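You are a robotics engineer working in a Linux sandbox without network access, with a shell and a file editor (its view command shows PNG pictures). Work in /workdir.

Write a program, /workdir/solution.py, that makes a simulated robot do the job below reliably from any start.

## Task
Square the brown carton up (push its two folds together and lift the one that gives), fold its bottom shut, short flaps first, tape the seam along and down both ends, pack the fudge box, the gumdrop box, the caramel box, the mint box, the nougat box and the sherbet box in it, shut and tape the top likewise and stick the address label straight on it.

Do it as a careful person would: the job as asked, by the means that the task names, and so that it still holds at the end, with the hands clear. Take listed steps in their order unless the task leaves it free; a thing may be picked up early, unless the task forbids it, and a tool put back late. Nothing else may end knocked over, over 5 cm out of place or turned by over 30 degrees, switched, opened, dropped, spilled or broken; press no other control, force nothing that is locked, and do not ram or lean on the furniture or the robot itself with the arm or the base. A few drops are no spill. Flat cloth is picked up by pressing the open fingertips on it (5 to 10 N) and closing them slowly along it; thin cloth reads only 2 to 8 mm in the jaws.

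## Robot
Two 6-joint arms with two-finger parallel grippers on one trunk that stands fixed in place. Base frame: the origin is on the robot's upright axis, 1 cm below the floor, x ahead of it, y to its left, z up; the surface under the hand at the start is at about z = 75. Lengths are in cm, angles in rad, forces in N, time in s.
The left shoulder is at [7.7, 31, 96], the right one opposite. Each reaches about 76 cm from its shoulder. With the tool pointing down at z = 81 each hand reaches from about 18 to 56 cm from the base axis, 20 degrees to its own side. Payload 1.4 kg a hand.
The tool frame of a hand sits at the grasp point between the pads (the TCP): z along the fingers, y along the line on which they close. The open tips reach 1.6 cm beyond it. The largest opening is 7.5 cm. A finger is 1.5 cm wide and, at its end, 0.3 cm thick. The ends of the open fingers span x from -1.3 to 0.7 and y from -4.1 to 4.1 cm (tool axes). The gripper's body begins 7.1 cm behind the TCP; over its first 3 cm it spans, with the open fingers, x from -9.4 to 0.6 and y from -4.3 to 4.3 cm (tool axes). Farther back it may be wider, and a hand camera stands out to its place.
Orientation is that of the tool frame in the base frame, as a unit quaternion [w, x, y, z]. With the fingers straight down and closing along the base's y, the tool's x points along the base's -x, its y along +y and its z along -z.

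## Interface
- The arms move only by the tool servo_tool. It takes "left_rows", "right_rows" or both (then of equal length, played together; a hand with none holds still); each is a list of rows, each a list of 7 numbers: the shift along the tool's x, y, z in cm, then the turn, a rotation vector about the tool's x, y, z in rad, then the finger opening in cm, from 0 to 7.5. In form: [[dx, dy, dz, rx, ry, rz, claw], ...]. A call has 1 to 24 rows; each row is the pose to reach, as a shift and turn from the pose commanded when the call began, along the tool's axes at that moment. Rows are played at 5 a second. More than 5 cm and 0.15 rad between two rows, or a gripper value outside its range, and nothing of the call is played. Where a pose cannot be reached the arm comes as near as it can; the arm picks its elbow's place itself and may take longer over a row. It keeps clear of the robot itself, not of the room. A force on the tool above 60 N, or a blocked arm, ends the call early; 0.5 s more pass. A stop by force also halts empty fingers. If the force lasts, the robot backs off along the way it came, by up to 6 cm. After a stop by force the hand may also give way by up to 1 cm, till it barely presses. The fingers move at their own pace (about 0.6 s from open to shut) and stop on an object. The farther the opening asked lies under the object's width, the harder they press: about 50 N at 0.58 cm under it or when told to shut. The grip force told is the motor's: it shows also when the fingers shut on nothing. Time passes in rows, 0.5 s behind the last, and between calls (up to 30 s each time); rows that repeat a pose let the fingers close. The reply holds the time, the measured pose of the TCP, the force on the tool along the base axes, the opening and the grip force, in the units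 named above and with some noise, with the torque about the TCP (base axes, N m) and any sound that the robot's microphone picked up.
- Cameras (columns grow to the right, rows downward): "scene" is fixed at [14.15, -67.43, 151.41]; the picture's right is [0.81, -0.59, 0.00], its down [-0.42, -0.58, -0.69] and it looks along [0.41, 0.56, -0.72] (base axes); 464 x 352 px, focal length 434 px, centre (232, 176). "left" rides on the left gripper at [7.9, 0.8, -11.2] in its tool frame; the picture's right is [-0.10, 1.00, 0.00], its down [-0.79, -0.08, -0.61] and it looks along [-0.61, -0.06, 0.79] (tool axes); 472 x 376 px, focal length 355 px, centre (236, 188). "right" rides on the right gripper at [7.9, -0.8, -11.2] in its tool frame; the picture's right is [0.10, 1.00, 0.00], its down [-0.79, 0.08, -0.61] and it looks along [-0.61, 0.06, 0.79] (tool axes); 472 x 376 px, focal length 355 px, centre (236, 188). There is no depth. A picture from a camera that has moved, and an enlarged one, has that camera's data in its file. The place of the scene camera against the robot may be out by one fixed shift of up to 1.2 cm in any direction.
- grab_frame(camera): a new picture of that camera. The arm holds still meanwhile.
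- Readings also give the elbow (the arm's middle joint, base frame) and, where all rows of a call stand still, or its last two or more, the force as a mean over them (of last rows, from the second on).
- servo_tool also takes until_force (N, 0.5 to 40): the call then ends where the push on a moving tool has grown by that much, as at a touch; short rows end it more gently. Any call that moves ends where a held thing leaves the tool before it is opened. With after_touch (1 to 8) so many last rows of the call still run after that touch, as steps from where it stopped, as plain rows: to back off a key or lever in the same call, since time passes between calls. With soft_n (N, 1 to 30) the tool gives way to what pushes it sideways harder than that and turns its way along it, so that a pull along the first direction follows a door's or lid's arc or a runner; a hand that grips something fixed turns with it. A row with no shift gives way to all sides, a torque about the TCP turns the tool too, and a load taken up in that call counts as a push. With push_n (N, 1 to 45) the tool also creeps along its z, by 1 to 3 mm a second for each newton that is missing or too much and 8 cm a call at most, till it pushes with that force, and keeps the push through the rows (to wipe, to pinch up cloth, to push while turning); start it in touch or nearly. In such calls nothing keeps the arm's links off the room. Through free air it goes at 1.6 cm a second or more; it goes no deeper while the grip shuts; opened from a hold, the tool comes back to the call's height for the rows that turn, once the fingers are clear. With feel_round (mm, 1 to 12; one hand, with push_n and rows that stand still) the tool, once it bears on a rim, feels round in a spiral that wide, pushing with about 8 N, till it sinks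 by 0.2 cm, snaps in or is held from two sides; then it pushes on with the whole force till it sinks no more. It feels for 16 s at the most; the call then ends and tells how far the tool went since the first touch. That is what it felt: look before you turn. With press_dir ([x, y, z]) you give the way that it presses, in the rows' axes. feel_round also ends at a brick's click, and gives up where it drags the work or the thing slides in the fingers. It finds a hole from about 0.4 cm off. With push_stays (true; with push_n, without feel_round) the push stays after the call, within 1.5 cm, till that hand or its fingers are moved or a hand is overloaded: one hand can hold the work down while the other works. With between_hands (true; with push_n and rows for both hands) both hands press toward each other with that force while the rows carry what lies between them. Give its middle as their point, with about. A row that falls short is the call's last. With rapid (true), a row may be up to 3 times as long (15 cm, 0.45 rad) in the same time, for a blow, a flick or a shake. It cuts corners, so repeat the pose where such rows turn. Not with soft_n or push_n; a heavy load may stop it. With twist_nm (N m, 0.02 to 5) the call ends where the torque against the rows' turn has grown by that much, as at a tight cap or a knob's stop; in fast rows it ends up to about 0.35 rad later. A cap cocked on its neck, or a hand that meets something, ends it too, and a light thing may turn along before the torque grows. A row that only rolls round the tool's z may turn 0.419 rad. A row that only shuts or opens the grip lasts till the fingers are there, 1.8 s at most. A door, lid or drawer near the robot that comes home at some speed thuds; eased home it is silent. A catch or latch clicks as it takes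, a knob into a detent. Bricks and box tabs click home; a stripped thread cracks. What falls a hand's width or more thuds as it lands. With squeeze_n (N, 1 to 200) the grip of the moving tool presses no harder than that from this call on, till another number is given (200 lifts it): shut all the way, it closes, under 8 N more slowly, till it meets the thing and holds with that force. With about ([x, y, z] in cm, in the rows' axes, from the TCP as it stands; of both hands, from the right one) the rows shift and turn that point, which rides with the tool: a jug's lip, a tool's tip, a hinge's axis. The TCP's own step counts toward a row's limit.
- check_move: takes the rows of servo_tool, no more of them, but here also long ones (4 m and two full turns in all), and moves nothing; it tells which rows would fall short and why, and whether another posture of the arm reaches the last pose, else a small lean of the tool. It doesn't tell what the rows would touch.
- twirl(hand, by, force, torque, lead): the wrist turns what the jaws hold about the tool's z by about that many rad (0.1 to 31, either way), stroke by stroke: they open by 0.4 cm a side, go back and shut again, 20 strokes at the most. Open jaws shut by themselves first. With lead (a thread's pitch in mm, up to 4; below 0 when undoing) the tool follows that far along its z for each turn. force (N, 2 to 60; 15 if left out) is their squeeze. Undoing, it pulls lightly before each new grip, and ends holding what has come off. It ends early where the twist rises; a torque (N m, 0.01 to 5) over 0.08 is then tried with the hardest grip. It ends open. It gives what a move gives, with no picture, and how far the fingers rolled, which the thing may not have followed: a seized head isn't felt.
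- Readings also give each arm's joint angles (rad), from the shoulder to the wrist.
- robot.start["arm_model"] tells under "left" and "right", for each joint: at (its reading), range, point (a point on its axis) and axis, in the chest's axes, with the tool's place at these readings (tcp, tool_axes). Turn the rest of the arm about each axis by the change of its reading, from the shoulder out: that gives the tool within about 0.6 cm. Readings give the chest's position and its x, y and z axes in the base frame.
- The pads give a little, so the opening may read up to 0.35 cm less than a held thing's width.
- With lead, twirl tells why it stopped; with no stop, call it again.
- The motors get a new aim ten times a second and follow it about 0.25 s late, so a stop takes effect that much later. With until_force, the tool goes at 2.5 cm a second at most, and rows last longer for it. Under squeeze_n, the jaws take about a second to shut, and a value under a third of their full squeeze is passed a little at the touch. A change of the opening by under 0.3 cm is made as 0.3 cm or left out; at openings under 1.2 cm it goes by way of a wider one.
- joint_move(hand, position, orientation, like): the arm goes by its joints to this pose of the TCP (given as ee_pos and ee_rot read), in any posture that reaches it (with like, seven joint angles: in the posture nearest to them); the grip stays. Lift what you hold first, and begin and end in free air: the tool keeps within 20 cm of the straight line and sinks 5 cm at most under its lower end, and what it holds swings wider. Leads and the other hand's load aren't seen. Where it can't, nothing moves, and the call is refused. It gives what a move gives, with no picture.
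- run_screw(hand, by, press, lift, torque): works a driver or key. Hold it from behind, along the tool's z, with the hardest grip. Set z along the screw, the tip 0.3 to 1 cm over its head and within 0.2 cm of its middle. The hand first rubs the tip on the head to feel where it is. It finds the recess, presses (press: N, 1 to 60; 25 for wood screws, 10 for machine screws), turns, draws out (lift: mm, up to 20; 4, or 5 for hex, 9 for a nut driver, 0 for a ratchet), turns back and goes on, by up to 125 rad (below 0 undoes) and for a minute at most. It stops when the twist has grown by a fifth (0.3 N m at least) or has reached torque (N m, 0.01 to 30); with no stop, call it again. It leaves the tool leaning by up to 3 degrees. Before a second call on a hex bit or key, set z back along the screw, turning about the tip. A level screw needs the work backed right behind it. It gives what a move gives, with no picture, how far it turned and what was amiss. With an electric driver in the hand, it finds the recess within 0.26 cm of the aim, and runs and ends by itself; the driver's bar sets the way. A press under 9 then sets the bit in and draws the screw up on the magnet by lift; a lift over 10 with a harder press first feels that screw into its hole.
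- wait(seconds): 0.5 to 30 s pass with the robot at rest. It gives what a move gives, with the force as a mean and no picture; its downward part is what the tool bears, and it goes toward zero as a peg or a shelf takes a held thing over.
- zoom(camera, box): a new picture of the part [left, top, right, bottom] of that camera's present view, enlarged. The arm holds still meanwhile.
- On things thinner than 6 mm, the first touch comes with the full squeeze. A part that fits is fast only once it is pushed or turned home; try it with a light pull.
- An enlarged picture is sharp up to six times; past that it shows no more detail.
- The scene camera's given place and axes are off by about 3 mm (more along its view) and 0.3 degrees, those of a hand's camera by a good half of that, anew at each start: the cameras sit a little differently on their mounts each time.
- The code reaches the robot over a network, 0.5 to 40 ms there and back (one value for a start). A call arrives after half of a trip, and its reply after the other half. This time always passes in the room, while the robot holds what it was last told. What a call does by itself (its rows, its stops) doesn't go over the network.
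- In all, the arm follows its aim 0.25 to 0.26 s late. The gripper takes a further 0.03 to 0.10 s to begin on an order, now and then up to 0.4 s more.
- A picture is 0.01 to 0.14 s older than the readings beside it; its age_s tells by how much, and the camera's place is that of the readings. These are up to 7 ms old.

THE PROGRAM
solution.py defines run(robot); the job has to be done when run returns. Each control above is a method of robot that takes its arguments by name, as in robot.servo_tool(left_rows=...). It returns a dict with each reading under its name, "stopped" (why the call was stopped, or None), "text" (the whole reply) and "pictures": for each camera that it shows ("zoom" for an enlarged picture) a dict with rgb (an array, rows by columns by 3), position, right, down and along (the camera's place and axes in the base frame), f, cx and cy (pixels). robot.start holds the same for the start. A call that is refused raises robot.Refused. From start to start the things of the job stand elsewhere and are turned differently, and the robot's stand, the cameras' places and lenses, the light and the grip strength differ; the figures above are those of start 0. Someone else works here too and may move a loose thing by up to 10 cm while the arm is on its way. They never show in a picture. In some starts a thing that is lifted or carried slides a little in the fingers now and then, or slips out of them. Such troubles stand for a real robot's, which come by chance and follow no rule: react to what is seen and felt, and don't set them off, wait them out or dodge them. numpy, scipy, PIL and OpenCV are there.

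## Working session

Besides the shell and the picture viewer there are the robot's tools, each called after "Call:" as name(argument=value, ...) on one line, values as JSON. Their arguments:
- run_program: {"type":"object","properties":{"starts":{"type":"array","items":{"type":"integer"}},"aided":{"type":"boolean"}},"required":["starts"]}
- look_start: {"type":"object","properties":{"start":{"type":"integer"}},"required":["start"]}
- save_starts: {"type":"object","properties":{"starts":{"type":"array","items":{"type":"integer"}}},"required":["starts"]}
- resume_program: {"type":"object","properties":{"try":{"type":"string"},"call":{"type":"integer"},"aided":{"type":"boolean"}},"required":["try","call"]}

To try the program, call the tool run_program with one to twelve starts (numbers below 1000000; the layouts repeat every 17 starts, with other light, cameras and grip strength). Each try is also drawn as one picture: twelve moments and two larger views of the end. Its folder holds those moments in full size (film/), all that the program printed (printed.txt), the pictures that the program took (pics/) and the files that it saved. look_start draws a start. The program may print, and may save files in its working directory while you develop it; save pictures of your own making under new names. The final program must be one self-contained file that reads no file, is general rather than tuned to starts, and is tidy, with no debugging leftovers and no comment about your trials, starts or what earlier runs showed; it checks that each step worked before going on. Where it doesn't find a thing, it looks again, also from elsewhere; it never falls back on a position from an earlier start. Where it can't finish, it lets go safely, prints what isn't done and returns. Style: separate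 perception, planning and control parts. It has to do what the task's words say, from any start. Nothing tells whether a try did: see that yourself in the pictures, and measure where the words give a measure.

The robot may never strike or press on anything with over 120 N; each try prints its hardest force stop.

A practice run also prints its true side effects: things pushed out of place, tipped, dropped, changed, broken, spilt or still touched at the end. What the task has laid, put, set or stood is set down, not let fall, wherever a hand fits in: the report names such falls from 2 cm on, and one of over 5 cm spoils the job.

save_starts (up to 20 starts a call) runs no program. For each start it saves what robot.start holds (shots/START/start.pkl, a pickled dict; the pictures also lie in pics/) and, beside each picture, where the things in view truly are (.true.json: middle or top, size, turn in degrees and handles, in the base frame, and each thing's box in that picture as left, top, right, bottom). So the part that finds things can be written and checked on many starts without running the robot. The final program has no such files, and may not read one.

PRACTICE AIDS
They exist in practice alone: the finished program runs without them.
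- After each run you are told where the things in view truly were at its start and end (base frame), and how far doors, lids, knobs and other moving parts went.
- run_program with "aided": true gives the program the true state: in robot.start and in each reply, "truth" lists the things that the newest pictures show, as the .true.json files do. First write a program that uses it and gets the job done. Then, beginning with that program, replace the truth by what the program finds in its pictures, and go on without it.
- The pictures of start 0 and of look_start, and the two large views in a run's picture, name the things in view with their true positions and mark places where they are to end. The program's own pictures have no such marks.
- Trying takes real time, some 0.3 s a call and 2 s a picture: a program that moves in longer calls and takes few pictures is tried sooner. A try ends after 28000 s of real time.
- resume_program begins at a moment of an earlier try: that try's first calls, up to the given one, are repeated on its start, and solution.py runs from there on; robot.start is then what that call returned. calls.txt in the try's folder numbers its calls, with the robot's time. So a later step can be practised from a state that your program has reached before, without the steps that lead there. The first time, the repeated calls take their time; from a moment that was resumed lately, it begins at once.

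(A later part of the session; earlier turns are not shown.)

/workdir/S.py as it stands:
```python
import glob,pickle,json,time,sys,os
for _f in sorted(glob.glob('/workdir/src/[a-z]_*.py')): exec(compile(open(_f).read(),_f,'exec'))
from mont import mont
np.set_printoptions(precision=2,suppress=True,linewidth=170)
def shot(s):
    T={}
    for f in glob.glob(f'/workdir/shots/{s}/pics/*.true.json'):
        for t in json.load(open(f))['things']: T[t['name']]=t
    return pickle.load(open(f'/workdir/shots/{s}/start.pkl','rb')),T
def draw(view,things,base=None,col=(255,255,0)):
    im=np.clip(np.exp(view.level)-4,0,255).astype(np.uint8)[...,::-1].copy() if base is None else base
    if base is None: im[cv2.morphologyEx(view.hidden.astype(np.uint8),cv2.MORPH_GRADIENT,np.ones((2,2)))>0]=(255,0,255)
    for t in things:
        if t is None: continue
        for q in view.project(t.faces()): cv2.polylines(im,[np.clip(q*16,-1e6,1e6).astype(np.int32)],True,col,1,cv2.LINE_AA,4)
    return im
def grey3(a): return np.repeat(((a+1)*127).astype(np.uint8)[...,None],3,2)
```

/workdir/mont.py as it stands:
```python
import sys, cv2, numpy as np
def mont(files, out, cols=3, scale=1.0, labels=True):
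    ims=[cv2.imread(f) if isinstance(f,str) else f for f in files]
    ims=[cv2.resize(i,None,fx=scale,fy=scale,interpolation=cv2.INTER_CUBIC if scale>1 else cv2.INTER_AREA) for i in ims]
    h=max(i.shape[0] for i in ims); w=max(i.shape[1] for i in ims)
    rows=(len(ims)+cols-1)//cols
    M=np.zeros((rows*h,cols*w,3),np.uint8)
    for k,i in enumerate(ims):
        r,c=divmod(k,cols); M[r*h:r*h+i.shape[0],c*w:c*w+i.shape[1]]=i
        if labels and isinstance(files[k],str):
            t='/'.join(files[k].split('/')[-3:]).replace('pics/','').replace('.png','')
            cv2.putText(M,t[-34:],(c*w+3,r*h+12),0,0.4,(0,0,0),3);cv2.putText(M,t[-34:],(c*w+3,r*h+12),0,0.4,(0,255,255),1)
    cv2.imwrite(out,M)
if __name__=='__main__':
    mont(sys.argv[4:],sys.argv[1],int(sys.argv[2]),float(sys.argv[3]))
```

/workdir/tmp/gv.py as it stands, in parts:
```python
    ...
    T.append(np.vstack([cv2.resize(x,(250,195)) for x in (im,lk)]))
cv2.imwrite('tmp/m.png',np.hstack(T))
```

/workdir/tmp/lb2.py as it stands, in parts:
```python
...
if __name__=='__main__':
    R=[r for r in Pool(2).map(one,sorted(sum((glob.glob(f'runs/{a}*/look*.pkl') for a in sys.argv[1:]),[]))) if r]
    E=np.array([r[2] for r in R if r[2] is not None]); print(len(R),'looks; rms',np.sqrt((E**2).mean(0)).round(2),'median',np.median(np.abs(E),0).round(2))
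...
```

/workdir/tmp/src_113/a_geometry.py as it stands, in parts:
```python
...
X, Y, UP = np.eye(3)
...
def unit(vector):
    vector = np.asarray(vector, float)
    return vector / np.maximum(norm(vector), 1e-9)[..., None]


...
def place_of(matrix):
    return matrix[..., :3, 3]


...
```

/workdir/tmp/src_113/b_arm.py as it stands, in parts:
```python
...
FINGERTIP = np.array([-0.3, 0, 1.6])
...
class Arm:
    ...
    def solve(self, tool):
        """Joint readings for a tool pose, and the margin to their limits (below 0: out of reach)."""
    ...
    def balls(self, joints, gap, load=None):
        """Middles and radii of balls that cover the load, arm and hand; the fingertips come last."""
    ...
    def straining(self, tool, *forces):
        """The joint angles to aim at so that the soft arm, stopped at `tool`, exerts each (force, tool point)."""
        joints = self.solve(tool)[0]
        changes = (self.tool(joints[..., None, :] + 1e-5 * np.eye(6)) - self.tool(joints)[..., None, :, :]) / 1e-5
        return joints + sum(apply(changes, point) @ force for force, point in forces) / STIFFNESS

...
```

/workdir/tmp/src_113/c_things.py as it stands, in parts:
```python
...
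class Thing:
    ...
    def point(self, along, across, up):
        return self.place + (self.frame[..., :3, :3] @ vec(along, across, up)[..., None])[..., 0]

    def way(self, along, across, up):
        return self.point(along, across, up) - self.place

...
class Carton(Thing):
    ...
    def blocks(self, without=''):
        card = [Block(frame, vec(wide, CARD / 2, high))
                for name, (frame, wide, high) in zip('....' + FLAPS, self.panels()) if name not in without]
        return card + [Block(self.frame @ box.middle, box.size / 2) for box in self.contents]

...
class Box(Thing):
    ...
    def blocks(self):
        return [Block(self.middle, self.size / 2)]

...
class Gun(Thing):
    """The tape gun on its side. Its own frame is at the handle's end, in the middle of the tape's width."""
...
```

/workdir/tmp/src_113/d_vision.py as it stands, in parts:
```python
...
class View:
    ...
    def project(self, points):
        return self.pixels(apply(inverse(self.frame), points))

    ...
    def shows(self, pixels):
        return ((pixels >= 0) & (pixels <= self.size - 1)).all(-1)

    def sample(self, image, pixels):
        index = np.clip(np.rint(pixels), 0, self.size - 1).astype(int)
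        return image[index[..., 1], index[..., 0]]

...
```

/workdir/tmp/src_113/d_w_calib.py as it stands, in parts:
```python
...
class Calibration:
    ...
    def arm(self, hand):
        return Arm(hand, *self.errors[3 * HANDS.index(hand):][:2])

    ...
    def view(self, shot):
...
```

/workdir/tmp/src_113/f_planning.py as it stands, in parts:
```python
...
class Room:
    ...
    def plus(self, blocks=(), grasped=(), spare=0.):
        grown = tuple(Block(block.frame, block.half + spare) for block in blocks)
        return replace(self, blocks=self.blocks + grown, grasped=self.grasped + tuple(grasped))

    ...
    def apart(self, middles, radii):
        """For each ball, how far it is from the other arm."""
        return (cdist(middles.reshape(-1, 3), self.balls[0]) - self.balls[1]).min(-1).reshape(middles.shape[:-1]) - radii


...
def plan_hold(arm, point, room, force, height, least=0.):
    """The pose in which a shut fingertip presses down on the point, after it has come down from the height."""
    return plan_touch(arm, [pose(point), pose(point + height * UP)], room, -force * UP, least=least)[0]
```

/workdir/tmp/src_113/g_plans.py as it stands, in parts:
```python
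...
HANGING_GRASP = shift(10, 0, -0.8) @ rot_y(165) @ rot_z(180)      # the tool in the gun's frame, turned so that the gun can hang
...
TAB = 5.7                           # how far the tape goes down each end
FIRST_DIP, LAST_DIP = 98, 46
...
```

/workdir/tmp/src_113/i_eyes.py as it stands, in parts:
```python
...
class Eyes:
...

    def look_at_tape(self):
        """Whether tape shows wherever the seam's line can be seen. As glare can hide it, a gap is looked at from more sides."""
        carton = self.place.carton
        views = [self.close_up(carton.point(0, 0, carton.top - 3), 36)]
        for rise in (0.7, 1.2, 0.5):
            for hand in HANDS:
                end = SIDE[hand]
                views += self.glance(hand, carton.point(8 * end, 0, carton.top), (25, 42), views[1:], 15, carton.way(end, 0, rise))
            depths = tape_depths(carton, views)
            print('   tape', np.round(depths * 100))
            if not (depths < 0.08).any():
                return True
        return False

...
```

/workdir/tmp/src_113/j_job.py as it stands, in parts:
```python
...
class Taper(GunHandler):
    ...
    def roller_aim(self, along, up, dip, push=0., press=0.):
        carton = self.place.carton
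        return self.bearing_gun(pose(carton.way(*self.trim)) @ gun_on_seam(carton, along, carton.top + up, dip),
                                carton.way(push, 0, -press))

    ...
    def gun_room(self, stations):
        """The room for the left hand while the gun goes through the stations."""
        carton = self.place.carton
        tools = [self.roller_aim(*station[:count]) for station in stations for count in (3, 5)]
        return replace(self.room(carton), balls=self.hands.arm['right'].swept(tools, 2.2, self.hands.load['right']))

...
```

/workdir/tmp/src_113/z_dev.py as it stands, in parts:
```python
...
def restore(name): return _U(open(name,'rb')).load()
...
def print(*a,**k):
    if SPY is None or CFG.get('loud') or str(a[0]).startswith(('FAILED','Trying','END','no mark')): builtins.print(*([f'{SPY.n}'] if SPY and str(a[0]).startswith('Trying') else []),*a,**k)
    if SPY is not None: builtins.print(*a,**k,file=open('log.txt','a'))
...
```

```bash
cd /workdir && sed -n '/^#18/,$p' runs/113_start142/log.txt | grep -v "let_go\|sync\|draw_back" | cut -c1-170 | sed -n '17,70p'; ./show find_laid_label plan_rubbing plan_hold
```

```text
      1282 [ 2.   1.2 98.  -1.3 12.5] [1.7 0.2 1. ]
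   1283 . lift_off:4 | l tip -6.6 -0.1 10.8 lag -0.3 0.1 -0.4 F -1 0 -1 g7.5/0
   1285 half gun centre [-0.1  0.3 -0.3] handle [ 5.9  0.4 -0.4] roller [1.7 0.2 1.1]  T(44.0,-5.6,-35) t0 c89 bt90 ft90 lt90
   1288 . hold_down:5 | l tip -8.0 6.9 13.9 lag 0.0 -0.1 0.1 F 1 0 0 g0.0/42
   1289 . hold_down:8 | l tip -8.5 7.2 10.2 lag -2.2 2.3 -8.1 F 0 1 20 g0.0/41
      1290 [-1.5  1.2 85.  -1.  12.5] [-1.5  0.1  1. ]
      1291 [-4.9  1.2 72.  -1.  11.5] [-5.1  0.   1. ]
      1292 [-8.4  1.2 59.  -1.  10.5] [-8.5  0.2  0.8]
      1293 [-11.8   1.2  46.   -1.    9.5] [-12.2   0.4   0.8]
      1294 [-14.2   1.2  46. ] [-14.1  -0.    0.9]
      1295 [-14.2  -2.2  46. ] [-14.8   0.3  -2.3]
      1296 [-13.7  -2.2  46.    5.5   0.5] [-12.3  -1.3  -2.5]
   [1297] heard: snap
      1297 [-13.7  -5.2  47.    5.5   1. ] [-12.2   0.   -3.4]
      1298 [-13.7  -6.2  55.    5.5   0.5] [-10.9   0.4  -3.3]
      1299 [-16.7  -6.2  55. ] [-16.7  -0.   -6.3]
      1300 [-17.7   7.   70. ] [-17.6   0.1   7.1]
   1301 . lift_off:4 | l tip -5.9 8.0 10.9 lag -0.5 -0.2 -0.6 F 5 2 -1 g0.0/42
   1303 end gun centre [ 0.3  0.1 -0.1] handle [ 6.2  0.2 -0.3] roller [-17.6   0.1   7.1]  T(48.8,-3.7,-17) t10 c89 bt90 ft90 lt90
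   1307 . lay_gun:3 | r tip 17.8 -48.5 0.4 lag 0.0 0.0 0.1 F 2 -2 0 g2.2/54
   1309 . lay_gun:6 | r tip 18.0 -48.6 9.4 lag -0.1 0.1 0.0 F 2 -1 -2 g6.0/0
  1321 see(51.1,4.1,-8) c90 N90 R110 F90 L88 | T(51.0,4.1,-7) t0 c89 bt90 ft90 lt90 rt90
   tape [nan nan nan 52. 51. 53. 51. 44. 47. 50. 47. nan nan nan]
#19 tape the top @1326 6s
  1331 see(51.1,4.1,-8) c90 N90 R110 F90 L88 | T(51.0,4.1,-7) t0 c89 bt90 ft90 lt90 rt90
   1336 label (64.5,-35.9,-22.8) b0 (array([ 64.7, -35.5,  81.7]), -23.0, [81.4, 81.6])
   1340 . take_label:7 | r tip 14.6 -37.2 7.6 lag 0.1 0.0 0.1 F -2 -0 1 g4.0/0
   1343 . take_label:11 | r tip 16.9 -37.9 17.1 lag -0.0 0.0 0.1 F 0 0 -1 g0.0/54
   1346 . lay_label:6 | r tip -3.9 -4.6 11.4 lag -0.0 0.1 0.1 F 0 1 2 g0.0/53
   1349 label (50.8,-0.3,-5.4) b14 (array([50.9, -0.2, 85.5]), -7.0, [84.4, 86.2])
   1352 . hold_down:5 | l tip 4.7 -4.2 13.3 lag 0.0 -0.1 0.7 F -3 1 -0 g0.0/41 | r tip -3.9 -4.6 11.4 lag -0.0 0.1 0.2 F 1 0 0 g0.0/54
   1353 . hold_down:8 | l tip 4.3 -4.1 10.5 lag -2.2 1.8 -5.0 F -1 2 12 g0.0/42 | r tip -3.9 -4.8 11.3 lag -0.0 0.3 0.2 F 1 -0 0 g0.0/54
   1354 . stick_label:10 | l tip 4.3 -4.2 10.5 lag -2.2 1.8 -5.0 F 0 0 10 g0.0/42 | r tip -7.9 -4.7 15.4 lag -0.1 -0.0 0.1 F 1 1 -2 g1.4/0
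   1355 . lift_off:4 | l tip 4.4 -4.5 10.9 lag -0.2 0.3 -0.4 F 5 -2 -0 g0.0/42
   1364 label (50.7,-0.5,-7.7) b0 (array([50.7, -0.5, 84.7]), -8.0, [84.4, 84.5])
   1368 . hold_down:5 | l tip -10.7 5.0 14.1 lag 0.0 0.1 -0.1 F 0 1 1 g0.0/40
   1369 . hold_down:8 | l tip -11.1 5.6 10.3 lag -1.1 1.0 -2.4 F -1 1 12 g0.0/40
   1374 . rub_label_on:11 | l tip -11.1 5.6 10.3 lag -1.1 1.0 -2.4 F 0 0 12 g0.0/40 | r tip -5.7 -4.5 12.4 lag -0.0 -0.2 -0.1 F -1 0 -1 g0.0/39
   1376 . rub_label_on:11 | l tip -11.1 5.6 10.3 lag -1.1 1.0 -2.4 F -0 -0 12 g0.0/40 | r tip -5.9 -2.9 12.4 lag 0.1 -0.2 -0.1 F 0 -0 -1 g0.0/38
   1378 . rub_label_on:11 | l tip -11.1 5.6 10.3 lag -1.1 1.0 -2.4 F 1 1 13 g0.0/39 | r tip -5.7 -5.9 12.6 lag -0.0 -0.2 -0.2 F 3 1 -1 g0.0/38
   1380 . rub_label_on:11 | l tip -13.3 6.1 10.3 lag 1.0 0.5 -2.5 F -1 -0 15 g0.0/40 | r tip -5.5 -1.7 12.2 lag -0.3 0.0 0.1 F 0 -0 -2 g0.0/38
   1382 . rub_label_on:11 | l tip -11.7 5.3 10.3 lag -0.5 1.2 -2.4 F 0 -0 11 g0.0/40 | r tip -5.6 -7.5 12.3 lag -0.1 -0.2 0.0 F -1 -0 -2 g0.0/39
   1384 . lift_off:4 | l tip -11.8 5.1 10.4 lag 0.1 0.2 -0.2 F -2 1 -1 g0.0/40
  1402 see(43.4,-1.1,-47) c91 N90 R85 F89 L88 | T(43.3,-1.1,-46) t0 c89 bt90 ft90 lt90 rt90
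   1405 label (40.4,-4.3,-46.9) b0 (array([40.5, -4.2, 84.7]), -47.0, [84.4, 84.5])
#20 stick the labe @1405 8s
   1412 . take_gun:14 | r tip 31.8 -45.9 5.4 lag 0.1 0.1 0.1 F 1 0 1 g7.5/0
   1414 . take_gun:17 | r tip 31.9 -45.9 0.6 lag 0.1 0.1 -0.0 F -0 0 1 g7.5/0
   1416 . take_gun:21 | r tip 32.0 -45.9 10.4 lag 0.7 0.5 1.1 F -0 0 -6 g2.2/54
   1418 . lay_gun:3 | r tip 30.4 -41.0 0.6 lag 0.1 0.1 -0.1 F -1 0 2 g2.2/54
   1420 . lay_gun:6 | r tip 30.4 -41.0 9.5 lag 0.1 0.1 0.1 F -0 -1 -2 g6.0/0
#21 put the tape g @1420 1s
#22 take the hands @1423 0s
END  T(43.3,-1.1,-46) t0 c89 bt90 ft90 lt90 rt90 label [ 0.3 -4.2  5.3] -0.1 [84.4, 84.5] gun (array([0.3, 0.2, 0. ]), 2.0)
# e_find.py
def find_laid_label(expected, views):
    return fit_seed(expected, dict(x=1.2, y=1.2, yaw=6, bent=0.1 + expected.bent / 3), views,
                    lambda view: like_paper(view, expected))[0]
# g_plans.py
def plan_rubbing(arms, place, label, force):
    """The hand whose fingertip can glide over the label, its attitude, and the pose in which the other one steadies the carton."""
    carton, room = place.carton, room_of(place)
    hand = 'left' if apply(inverse(carton.frame), label.place)[1] > 0 else 'right'
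    corners = label.face @ pose(rectangle(label.LENGTH + 1, label.WIDTH - 1))
    strokes = plan_touch(arms[hand], corners, room, -force * UP, tip_glide)
    corner = carton.point(-0.44 * SIDE[hand] * carton.length, 0.3 * SIDE[hand] * carton.width, carton.top)
    return hand, strokes[0], plan_hold(arms[OTHER[hand]], corner, replace(room, balls=arms[hand].swept(strokes)), 10, 4)
# f_planning.py
def plan_hold(arm, point, room, force, height, least=0.):
    """The pose in which a shut fingertip presses down on the point, after it has come down from the height."""
    return plan_touch(arm, [pose(point), pose(point + height * UP)], room, -force * UP, least=least)[0]
```

```bash
cd /workdir && cat > tmp/ts.py <<'E'
"""tape statistics: ts.py RUN.."""
import glob,re,sys
import numpy as np
for d in sorted(sum((glob.glob(f'runs/{a}_start*') for a in sys.argv[1:]),[])):
    try: L=open(d+'/log.txt').read()
    except: continue
    for m in re.finditer(r'start gun centre.*?end gun centre[^\n]*',L,re.S):
        s=m[0]; s=s[s.rfind('start gun centre'):]
        T=np.array([[float(x) for x in t] for t in re.findall(r'T\(([-\d.]+),([-\d.]+),([-\d.]+)\) t(\d+)',s)])
        R=[(int(n),[float(x) for x in a.split()],[float(x) for x in b.split()]) for n,a,b in re.findall(r'\n\s+(\d+) \[(.*?)\] \[(.*?)\]',s)]
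        snd=[(int(n)-R[-1][0],w) for n,w in re.findall(r'\[(\d+)\] heard: (.*)',s)]
        near=[r for r in R if len(r[1])>3 and r[1][3]==-5.5]; far=[r for r in R if len(r[1])>3 and r[1][3]>3]
        first=[r for r in R if len(r[1])>4 and r[1][4]>10][0]
        if len(T)<3: continue
        print(d[5:8],d[14:],'top' if ' bt' in s else 'bot','near',near[0][2][0],near[0][2][2],near[-1][2][0],'land',first[2][0],'d1',(T[1]-T[0])[:3].round(1),'far',[(r[2][0],r[2][2]) for r in far],'d2',(T[2]-T[1]).round(1),snd)
E
python tmp/ts.py 108 112 113 | sed 's/  */ /g; s/, /,/g'
```

```text
108 106 bot near 12.5 -5.8 11.8 land 7.9 d1 [-0.4 0.5 0. ] far [(-12.8,-2.4),(-12.8,-5.5),(-12.9,-6.0)] d2 [ 1.2 -0.5 3. 0. ] []
108 106 bot near 12.6 -5.8 12.6 land 8.8 d1 [-0.3 0.7 0. ] far [(-6.5,1.2),(-4.5,0.9),(-2.4,0.8)] d2 [-0.2 -0.1 0. 0. ] [(-4,'rip,snap')]
108 106 bot near 13.6 -5.6 13.0 land 10.6 d1 [0. 0.2 0. ] far [(-6.3,1.1),(-4.5,0.8),(-2.5,0.8)] d2 [0.2 0.1 0. 0. ] [(-4,'snap')]
108 119 bot near 13.1 -5.7 13.0 land 9.5 d1 [0.1 0.1 0. ] far [(-13.1,-2.1),(-13.1,-5.0),(-13.2,-5.3)] d2 [ 0. -0.1 0. 0. ] [(-2,'snap')]
108 119 top near 13.0 -5.7 13.1 land 7.9 d1 [0. 0. 0.] far [(-13.3,-1.8),(-13.3,-4.8),(-13.4,-5.3)] d2 [0.1 0. 0. 0. ] [(-2,'snap')]
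108 120 bot near 13.0 -5.8 13.0 land 9.6 d1 [ 0. -0.1 0. ] far [(-12.8,-2.3),(-12.9,-5.4),(-13.0,-5.8)] d2 [0.5 0. 2. 0. ] [(-2,'snap')]
108 120 top near 12.9 -5.8 12.9 land 8.0 d1 [ 0. -0.1 0. ] far [(-13.3,-2.1),(-13.3,-5.2),(-13.5,-5.6)] d2 [0.1 0.1 0. 0. ] [(-2,'snap')]
108 120 top near 13.0 -5.8 13.0 land 10.1 d1 [ 0. -0.1 0. ] far [(-13.0,-2.5),(-13.0,-5.5),(-13.2,-5.9)] d2 [0.1 0. 0. 0. ] [(-2,'snap')]
108 124 bot near 13.2 -5.9 13.2 land 7.8 d1 [0. 0.1 0. ] far [(-13.4,-2.0),(-13.5,-5.1),(-13.6,-5.3)] d2 [ 0. -0.1 0. 0. ] [(-2,'snap')]
108 126 bot near 13.2 -5.6 13.1 land 8.6 d1 [0.1 0.1 0. ] far [(-13.2,-1.9),(-13.2,-4.8),(-13.3,-5.0)] d2 [0. 0. 0. 0.] [(-2,'snap')]
108 127 bot near 12.9 -5.7 12.8 land 9.8 d1 [0. 0. 0.] far [(-13.3,-1.8),(-13.4,-5.0),(-13.5,-5.1)] d2 [ 0. -0.1 0. 0. ] [(-2,'snap')]
108 127 top near 12.9 -5.8 12.8 land 9.7 d1 [0. 0. 0.] far [(-13.4,-2.0),(-13.4,-5.2),(-13.5,-5.4)] d2 [0. 0. 0. 0.] [(-2,'snap')]
108 131 bot near 12.1 -5.9 12.2 land 8.2 d1 [-0.7 0.8 0. ] far [(-13.0,-2.0),(-12.9,-4.9),(-13.2,-5.6)] d2 [ 2.2 0. 10. 0. ] [(-3,'rip,snap')]
108 131 top near 12.8 -5.8 12.8 land 10.0 d1 [-0.1 0. -1. ] far [(-13.7,-1.9),(-13.7,-4.9),(-13.9,-5.2)] d2 [0.1 0. 1. 0. ] [(-2,'snap')]
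108 132 bot near 12.9 -5.6 12.9 land 10.0 d1 [0.2 0.3 0. ] far [(-13.7,-2.1),(-13.7,-4.6),(-14.0,-5.0)] d2 [ 0. -0.1 0. 0. ] [(-3,'snap')]
108 132 top near 12.9 -6.0 12.9 land 9.7 d1 [0. 0. 0.] far [(-13.4,-2.5),(-13.4,-5.5),(-13.6,-5.9)] d2 [0. 0. 0. 0.] [(-2,'snap')]
112 124 bot near 13.1 -5.8 13.1 land 9.8 d1 [0. 0. 0.] far [(-13.2,-2.3),(-13.3,-5.6),(-13.5,-5.7)] d2 [-0.1 -0.1 0. 0. ] [(-2,'snap')]
112 124 top near 13.0 -5.8 13.1 land 10.0 d1 [0. 0. 0.] far [(-13.4,-2.4),(-13.4,-5.4),(-13.6,-5.8)] d2 [0. 0. 0. 0.] [(-2,'snap')]
112 126 bot near 13.0 -5.6 12.9 land 8.1 d1 [0.1 0. 0. ] far [(-13.2,-2.1),(-13.2,-5.0),(-13.3,-5.1)] d2 [-0.2 -0.1 0. 0. ] [(-2,'snap')]
112 126 top near 13.0 -5.8 13.0 land 8.1 d1 [0. 0. 0.] far [(-12.9,-2.4),(-12.9,-5.4),(-13.1,-5.6)] d2 [0. 0. 0. 0.] [(-2,'snap')]
112 128 bot near 13.1 -6.0 11.7 land 7.8 d1 [0.1 0. 0. ] far [(-13.1,-3.6),(-13.2,-6.7),(-13.4,-6.0)] d2 [-0.1 -0.1 0. 0. ] [(-2,'snap')]
112 128 top near 13.1 -6.0 13.2 land 9.2 d1 [ 0. 0. -1.] far [(-13.2,-2.2),(-13.2,-5.2),(-13.4,-5.5)] d2 [0. 0. 0. 0.] [(-2,'snap')]
112 136 bot near 12.9 -5.9 12.9 land 9.4 d1 [0.2 0.2 0. ] far [(-13.2,-2.3),(-13.3,-5.3),(-13.4,-5.4)] d2 [-0.2 -0.2 0. 0. ] [(-2,'snap')]
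112 136 top near 12.9 -5.8 12.8 land 7.8 d1 [ 0. -0.1 0. ] far [(-13.1,-2.3),(-13.1,-5.3),(-13.3,-5.8)] d2 [0. 0. 0. 0.] [(-2,'snap')]
112 138 bot near 13.3 -5.5 12.8 land 9.6 d1 [-0.2 0.4 0. ] far [(-13.7,-1.9),(-13.7,-5.0),(-13.8,-5.5)] d2 [ 0.4 -0.2 3. 0. ] [(-2,'snap')]
112 138 top near 13.2 -5.8 13.3 land 9.4 d1 [0. 0. 0.] far [(-13.3,-2.1),(-13.2,-5.1),(-13.4,-5.4)] d2 [ 0.5 -0.2 1. 0. ] [(-2,'snap')]
112 139 bot near 13.1 -5.6 13.1 land 10.4 d1 [0.2 0.2 0. ] far [(-13.6,-1.9),(-13.6,-4.5),(-13.8,-4.7)] d2 [-0.2 -0.2 0. 0. ] [(-3,'snap')]
112 139 top near 13.0 -5.8 13.1 land 7.9 d1 [0. 0. 0.] far [(-13.1,-2.2),(-13.2,-5.2),(-13.3,-5.5)] d2 [0. 0. 0. 0.] [(-2,'snap')]
112 140 bot near 12.5 -5.7 12.5 land 7.9 d1 [-0.4 0.4 0. ] far [(-13.1,-2.1),(-13.1,-5.1),(-13.2,-5.7)] d2 [1.4 0.1 7. 0. ] [(-2,'snap')]
112 140 bot near 13.3 -5.6 12.9 land 9.6 d1 [ 0.2 -0.2 1. ] far [(-11.8,-2.5),(-11.8,-5.3),(-12.1,-6.0)] d2 [2. 0.4 9. 0. ] [(-2,'snap')]
112 140 top near 13.1 -5.8 13.0 land 8.2 d1 [0. 0. 0.] far [(-13.0,-2.3),(-13.0,-5.5),(-13.2,-5.7)] d2 [ 0.3 -0.1 0. 0. ] [(-2,'snap')]
113 120 bot near 13.0 -6.1 12.9 land 9.6 d1 [0.1 0. 0. ] far [(-13.1,-2.3),(-13.1,-5.5),(-13.1,-5.9)] d2 [ 0.3 -0.1 2. 0. ] [(-2,'snap')]
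113 120 top near 12.8 -5.7 12.9 land 9.8 d1 [ 0. 0. -1.] far [(-13.2,-2.3),(-13.2,-5.3),(-13.4,-5.8)] d2 [ 0. -0.1 1. 0. ] [(-2,'snap')]
113 120 top near 12.9 -5.9 12.9 land 9.9 d1 [ 0. -0.1 -1. ] far [(-13.1,-2.5),(-13.1,-5.6),(-13.4,-5.9)] d2 [0. 0. 1. 0.] [(-2,'snap')]
113 124 bot near 13.1 -5.7 13.1 land 8.2 d1 [0. 0.1 0. ] far [(-13.4,-2.1),(-13.5,-5.2),(-13.7,-5.4)] d2 [ 0. -0.1 0. 0. ] [(-2,'snap')]
113 124 top near 13.1 -5.7 13.0 land 9.3 d1 [0. 0. 0.] far [(-13.3,-2.3),(-13.3,-5.4),(-13.5,-5.9)] d2 [0. 0. 0. 0.] [(-2,'snap,rip,snap')]
113 130 bot near 13.5 -5.6 13.7 land 9.6 d1 [0.1 0.1 0. ] far [(-12.8,-1.7),(-12.9,-4.6),(-13.1,-5.1)] d2 [-0.1 -0.2 0. 0. ] [(-2,'snap')]
113 140 bot near 12.6 -5.7 12.5 land 9.6 d1 [-0.4 0.3 0. ] far [(-12.9,-2.4),(-12.8,-5.3),(-13.1,-5.8)] d2 [1.5 0.1 8. 0. ] [(-3,'rip,snap')]
113 140 top near 13.0 -5.9 13.0 land 8.3 d1 [ 0. -0.1 0. ] far [(-13.5,-2.2),(-13.5,-5.5),(-13.0,-5.5)] d2 [ 1. -0.1 4. 0. ] []
113 142 bot near 12.2 -5.9 12.1 land 9.2 d1 [-0.6 0.6 0. ] far [(-11.5,-2.2),(-10.3,-3.3),(-8.7,-3.2)] d2 [ 7.7 3.8 -137. 0. ] [(-3,'snap')]
113 142 bot near 12.8 -5.8 12.7 land 9.4 d1 [-0.2 0.2 0. ] far [(-11.3,-2.4),(-10.6,-3.5),(-9.3,-3.5)] d2 [ 7.4 2.7 36. 0. ] [(-3,'snap,rip,snap')]
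113 142 top near 12.2 -6.0 12.1 land 8.0 d1 [-0.7 0.5 0. ] far [(-12.3,-2.5),(-12.2,-3.4),(-10.9,-3.3)] d2 [ 4.8 1.9 18. 10. ] [(-3,'snap')]
113 144 bot near 13.4 -5.7 13.3 land 10.3 d1 [0.2 0.2 0. ] far [(-13.6,-1.7),(-13.6,-2.6),(-13.6,-2.3)] d2 [-0.1 -0.1 0. 0. ] [(-3,'snap')]
113 144 top near 13.3 -5.9 13.2 land 9.6 d1 [0. 0. 0.] far [(-13.0,-2.3),(-13.0,-5.3),(-13.2,-5.8)] d2 [0. 0. 0. 0.] [(-2,'snap,rip,snap')]
113 145 bot near 13.1 -5.8 11.7 land 8.0 d1 [0.1 0.2 0. ] far [(-12.8,-2.6),(-12.9,-5.8),(-12.9,-5.9)] d2 [-0.1 -0.1 0. 0. ] [(-2,'snap')]
113 146 bot near 12.9 -6.0 12.7 land 9.7 d1 [ 0. -0.1 1. ] far [(-12.9,-2.5),(-13.0,-5.6),(-13.0,-6.0)] d2 [0.7 0. 2. 0. ] [(-2,'snap')]
113 146 top near 12.8 -5.9 12.7 land 7.9 d1 [0. 0.1 0. ] far [(-13.5,-2.5),(-13.5,-5.6),(-13.7,-5.8)] d2 [ 0. -0.1 0. 0. ] [(-2,'snap')]
113 148 bot near 12.8 -5.8 12.7 land 10.0 d1 [0.1 0. 0. ] far [(-13.6,-2.0),(-13.7,-4.6),(-13.8,-5.0)] d2 [ 0. -0.1 0. 0. ] [(-3,'snap')]
113 148 top near 12.6 -5.9 12.4 land 9.3 d1 [ 0. -0.1 0. ] far [(-13.6,-1.9),(-13.7,-4.8),(-13.9,-5.1)] d2 [0. 0.1 0. 0. ] [(-3,'rip,snap')]
113 149 bot near 12.8 -5.7 12.7 land 7.9 d1 [-0.8 0. 1. ] far [(-12.8,-2.4),(-12.8,-5.3),(-12.9,-5.8)] d2 [ 1.2 -0.1 6. 0. ] [(-2,'snap')]
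113 149 top near 13.0 -5.7 12.9 land 7.5 d1 [-0.2 0. 0. ] far [(-12.8,-2.1),(-12.8,-5.2),(-13.0,-5.6)] d2 [0.8 0. 2. 0. ] [(-2,'snap')]
```

```bash
cd /workdir && export PYTHONPATH=$PYTHONPATH:.:tmp OMP_NUM_THREADS=1 OPENBLAS_NUM_THREADS=1; ./show tape_depths; cat > tmp/tv.py <<'E'
"""unwrapped seam pictures from tape looks: tv.py RUN.."""
from S import *
import sys,glob
rows=[]
for a in sys.argv[1:]:
  for p in sorted(glob.glob(f'runs/{a}*/look*.pkl')):
    d=restore(p)
    if d['name']!='look_at_tape': continue
    c=d['before'].carton; V=[d['cal'].view(s) for s in d['shots']]; parts=[]; k=7
    for face in (-1,0,1):
        u=np.arange(0,9,1/k) if face else np.arange(-c.end,c.end,1/k); w=np.arange(5.5,-5.5,-1/k); U,W=np.meshgrid(u[::-1] if face<0 else u,w)
        P=c.point(face*c.end+0*U,W,c.top-U) if face else c.point(U,W,c.top+0*U); n=c.way(face,0,0) if face else UP
        best=None
        for v in V:
            px=v.project(P.reshape(-1,3)); s=(v.shows(px)&~v.sample(v.hidden,px)).mean()*min(.6,unit(place_of(v.frame)-P.mean((0,1)))@n)
            if best is None or s>best[0]: best=s,v,px
        s,v,px=best; im=np.clip(np.exp(v.sample(v.level,px))-4,0,255).reshape(P.shape); im=im*min(3,170/np.median(im[...,0]))*(s>0)
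        parts+=[np.clip(im,0,255).astype(np.uint8)[...,::-1],np.full((len(w),1,3),255,np.uint8)]
    im=np.hstack(parts+[np.zeros((len(w),6,3),np.uint8)]).copy(); im=cv2.resize(im,(300,77)); cv2.putText(im,p[5:8]+':'+p[14:].replace('/look',' ')[:-4],(70,11),0,.36,(255,255,255)); rows.append(np.vstack([im,im[:2]*0]))
rows+=[rows[0]*0]*(-len(rows)%5)
cv2.imwrite('tmp/m.png',np.vstack([np.hstack(rows[i:i+5]) for i in range(0,len(rows),5)]))
E
python tmp/tv.py 108 112 113
```

```text
# e_find.py
def tape_depths(carton, views):
    """How much deeper the brown is on the seam's line than beside it: up the right end, along the top, down the left.

    Glare can wash it out, so the clearest view counts. It is NaN where no view shows it.
    """
    downs = np.array([3.5, 2.5, 1.5])
    points = np.vstack([vec(carton.end, 0, carton.top - downs), vec(np.linspace(10.5, -10.5, 8), 0, carton.top),
                        vec(-carton.end, 0, carton.top - downs[::-1])])
    normals = np.repeat([X, UP, -X], (3, 8, 3), 0) @ carton.frame[:3, :3].T
    points = apply(carton.frame, points[:, None] + vec(0, [-1, -0.6, 0.6, 1, -6, -5, 5, 6], 0))
    depths = np.full(len(points), np.nan)
    for view in views:
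        pixels = view.project(points)
        depth = view.sample(view.tint, pixels) @ unit(view.brown)
        shown = (view.shows(pixels) & ~view.sample(view.hidden, pixels) & (depth > 0.15)).all(1)
        shown &= (unit(place_of(view.frame) - points[:, 0]) * normals).sum(1) > 0.4
        depths = np.fmax(depths, np.where(shown, depth[:, :4].mean(1) - depth[:, 4:].mean(1), np.nan))
    return depths
```

View /workdir/tmp/m.png

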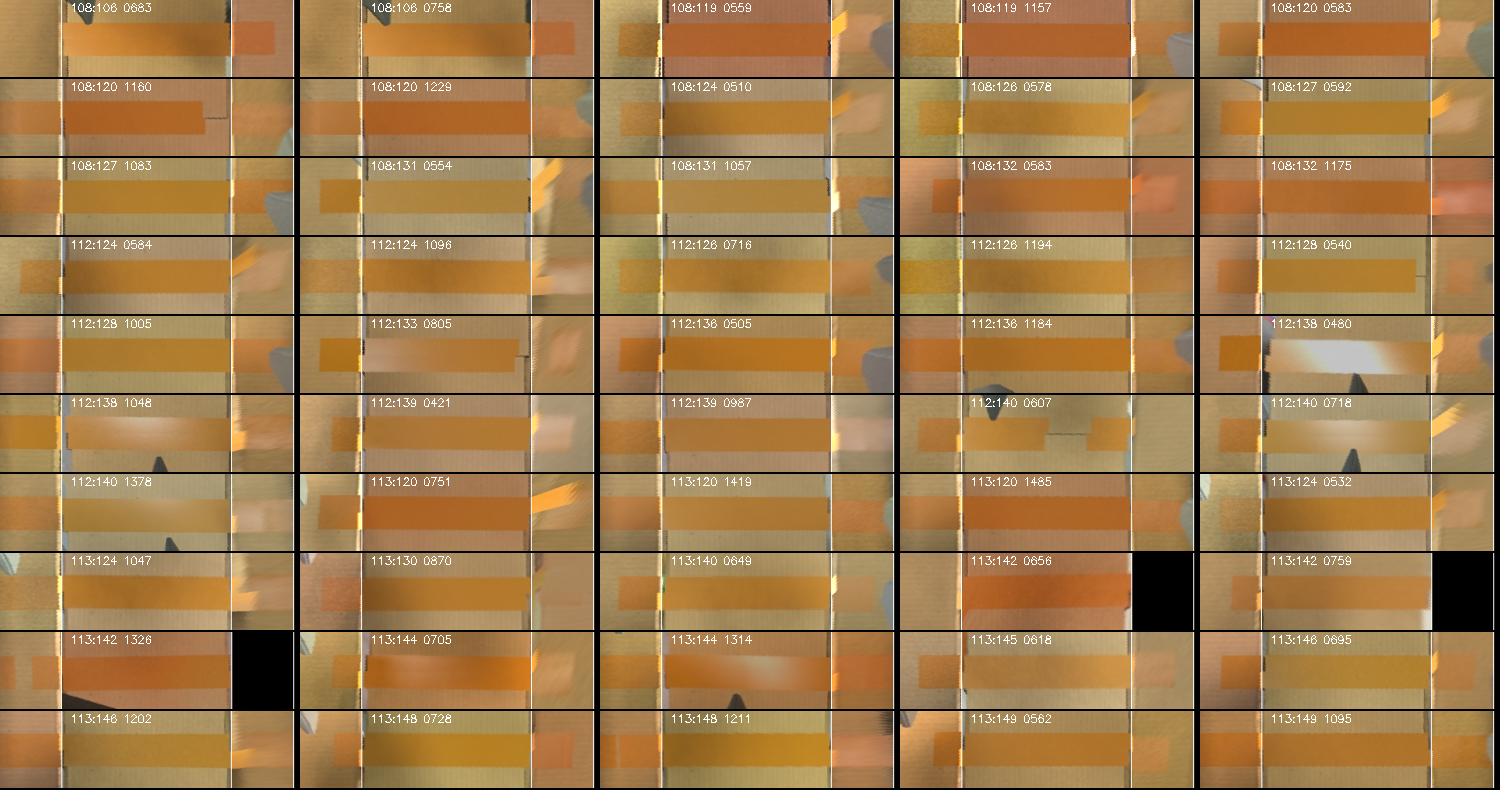

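```bash
cd /workdir && export PYTHONPATH=$PYTHONPATH:.:tmp OMP_NUM_THREADS=1 OPENBLAS_NUM_THREADS=1; ./show gun_room plan_closing_spot; grep -A22 "486 start" runs/112_start128/log.txt | grep "hold_down:8"; grep -A22 "567 start" runs/113_start145/log.txt | grep "hold_down:8"; cat > tmp/hp.py <<'E'
from S import *
for run,m in (('113_start142',6),('113_start142',18),('113_start140',6),('113_start146',6),('113_start149',18)):
    J=restore(f'runs/{run}/mark{m}.pkl')[0]; J.grasp=HANGING_GRASP; J.trim=np.zeros(3)
    J.place.carton=c=replace(J.place.carton,N=90,F=90); r=Gun.ROLLER_RADIUS; wall=c.end+r; arm=J.hands.arm['left']
    st=[(a,r,d) for a,d in np.linspace((2,FIRST_DIP),(0.6-c.end,LAST_DIP),5)]
    print(run,m,c.place.round(1),round(c.yaw),'dip margins',[round(float(J.hands.arm['right'].solve(J.roller_aim(-wall,-TAB,d,5.5))[1]),2) for d in (46,43,40)])
    for f in (6.8,5.5,4.2):
        out=[]
        for S_ in (st+[(-wall,-TAB,LAST_DIP)],st[-1:]+[(-wall,-TAB,LAST_DIP)]):
            room=J.gun_room(S_).plus(c.blocks())
            for s in (-8,-6,-4,-2,0,3,6):
                try:
                    t=plan_hold(arm,c.point(s,f,c.top),room,18,4,least=-0.4)
                    q=arm.straining(t[None,None],(-18*UP,FINGERTIP))
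                    out.append('%4.1f'%room.apart(*arm.balls(q[:,0],0)).min())
                except NoWay: out.append('  - ')
            out.append('|')
        print('  ',f,*out)
E
python tmp/hp.py
```

```text
# j_job.py
    def gun_room(self, stations):
        """The room for the left hand while the gun goes through the stations."""
        carton = self.place.carton
        tools = [self.roller_aim(*station[:count]) for station in stations for count in (3, 5)]
        return replace(self.room(carton), balls=self.hands.arm['right'].swept(tools, 2.2, self.hands.load['right']))
# g_plans.py
def plan_closing_spot(arms, place, upright):
    """Where one end of the carton is folded shut and taped, within good reach of both hands."""
    spots, merit = rate_work_spots(arms, place, upright)
    return spots.moved_to(spots.frame[best_of(merit - 0.004 * np.hypot(spots.x - 42, spots.y + 7), 'tape the carton on the table')])
   490 . hold_down:8 | l tip -9.3 0.0 18.7 lag -5.3 0.7 -5.8 F 2 -0 17 g7.3/0
   506 . hold_down:8 | l tip -8.1 7.1 18.4 lag -1.9 2.2 -8.7 F -1 1 18 g0.0/35
   570 . hold_down:8 | l tip -9.1 -0.1 18.6 lag -5.2 0.7 -6.0 F 2 -2 18 g7.5/0
   586 . hold_down:8 | l tip -8.3 7.0 18.3 lag -1.9 2.4 -8.8 F 0 1 19 g0.0/38
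113_start142 6 [42.4 -5.6 74.2] -41 dip margins [0.61, 0.58, 0.54]
   6.8  5.0  5.5  4.7  4.7  4.8  4.2  4.3 |  5.0  5.3  4.9  4.7  4.6  4.2  4.3 |
   5.5  4.7  4.5  4.4  4.5  4.2  4.0  3.5 |  5.1  4.6  4.9  4.7  4.2  4.0  3.5 |
   4.2  4.6  4.9  4.2  4.2  3.8  3.7  4.0 |  5.0  4.4  4.2  4.2  3.8  3.7  4.0 |
113_start142 18 [44.9 -6.1 74.2] -36 dip margins [0.58, 0.59, 0.6]
   6.8  4.7  4.3  4.4  4.2  5.1  4.7  4.2 |  4.6  4.7  4.7  4.2  5.1  4.7  4.2 |
   5.5  5.1  4.7  4.1  4.2  5.5  4.5  4.2 |  4.8  4.5  4.5  4.2  5.5  4.5  4.2 |
   4.2  4.4  4.4  4.0  4.3  4.6  4.3  4.1 |  4.8  4.5  4.3  4.3  4.6  4.5  4.1 |
113_start140 6 [41.9 -5.9 75.1] -41 dip margins [0.6, 0.57, 0.53]
   6.8  6.0  5.6  4.5  5.0  4.3  4.4  3.7 |  4.8  4.7  4.5  5.0  4.3  4.4  3.7 |
   5.5  4.5  5.3  4.6  4.4  4.5  3.9  4.2 |  4.7  4.6  4.6  4.6  4.4  3.9  4.2 |
   4.2  4.7  4.9  4.5  4.5  4.0  3.8  3.4 |  5.1  4.6  4.5  4.1  4.0  3.8  3.4 |
113_start146 6 [ 44.4 -12.9  75.7] -43 dip margins [0.72, 0.71, 0.67]
   6.8  7.1  4.6  4.6  4.4  5.1  4.8  3.4 |  5.0  4.6  4.6  4.6  5.1  4.8  3.4 |
   5.5  6.4  5.0  4.7  4.5  4.3  4.0  4.0 |  4.7  5.2  4.7  4.5  4.3  4.0  4.0 |
   4.2  5.9  5.1  4.9  4.5  4.2  3.8  3.4 |  5.2  5.0  4.6  4.5  4.2  3.8  3.4 |
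113_start149 18 [45.7 -5.5 73.7] -40 dip margins [0.74, 0.71, 0.67]
   6.8  4.7  4.8  5.3  5.2  4.5  4.1  3.8 |  4.6  4.8  5.1  4.5  4.5  4.1  3.8 |
   5.5  4.9  4.6  4.2  4.0  4.3  4.0  3.3 |  4.5  4.5  4.2  4.0  4.3  4.0  3.3 |
   4.2  4.6  4.5  4.1  4.0  4.1  3.5  3.4 |  4.6  4.4  4.1  4.0  4.1  3.5  3.4 |
```

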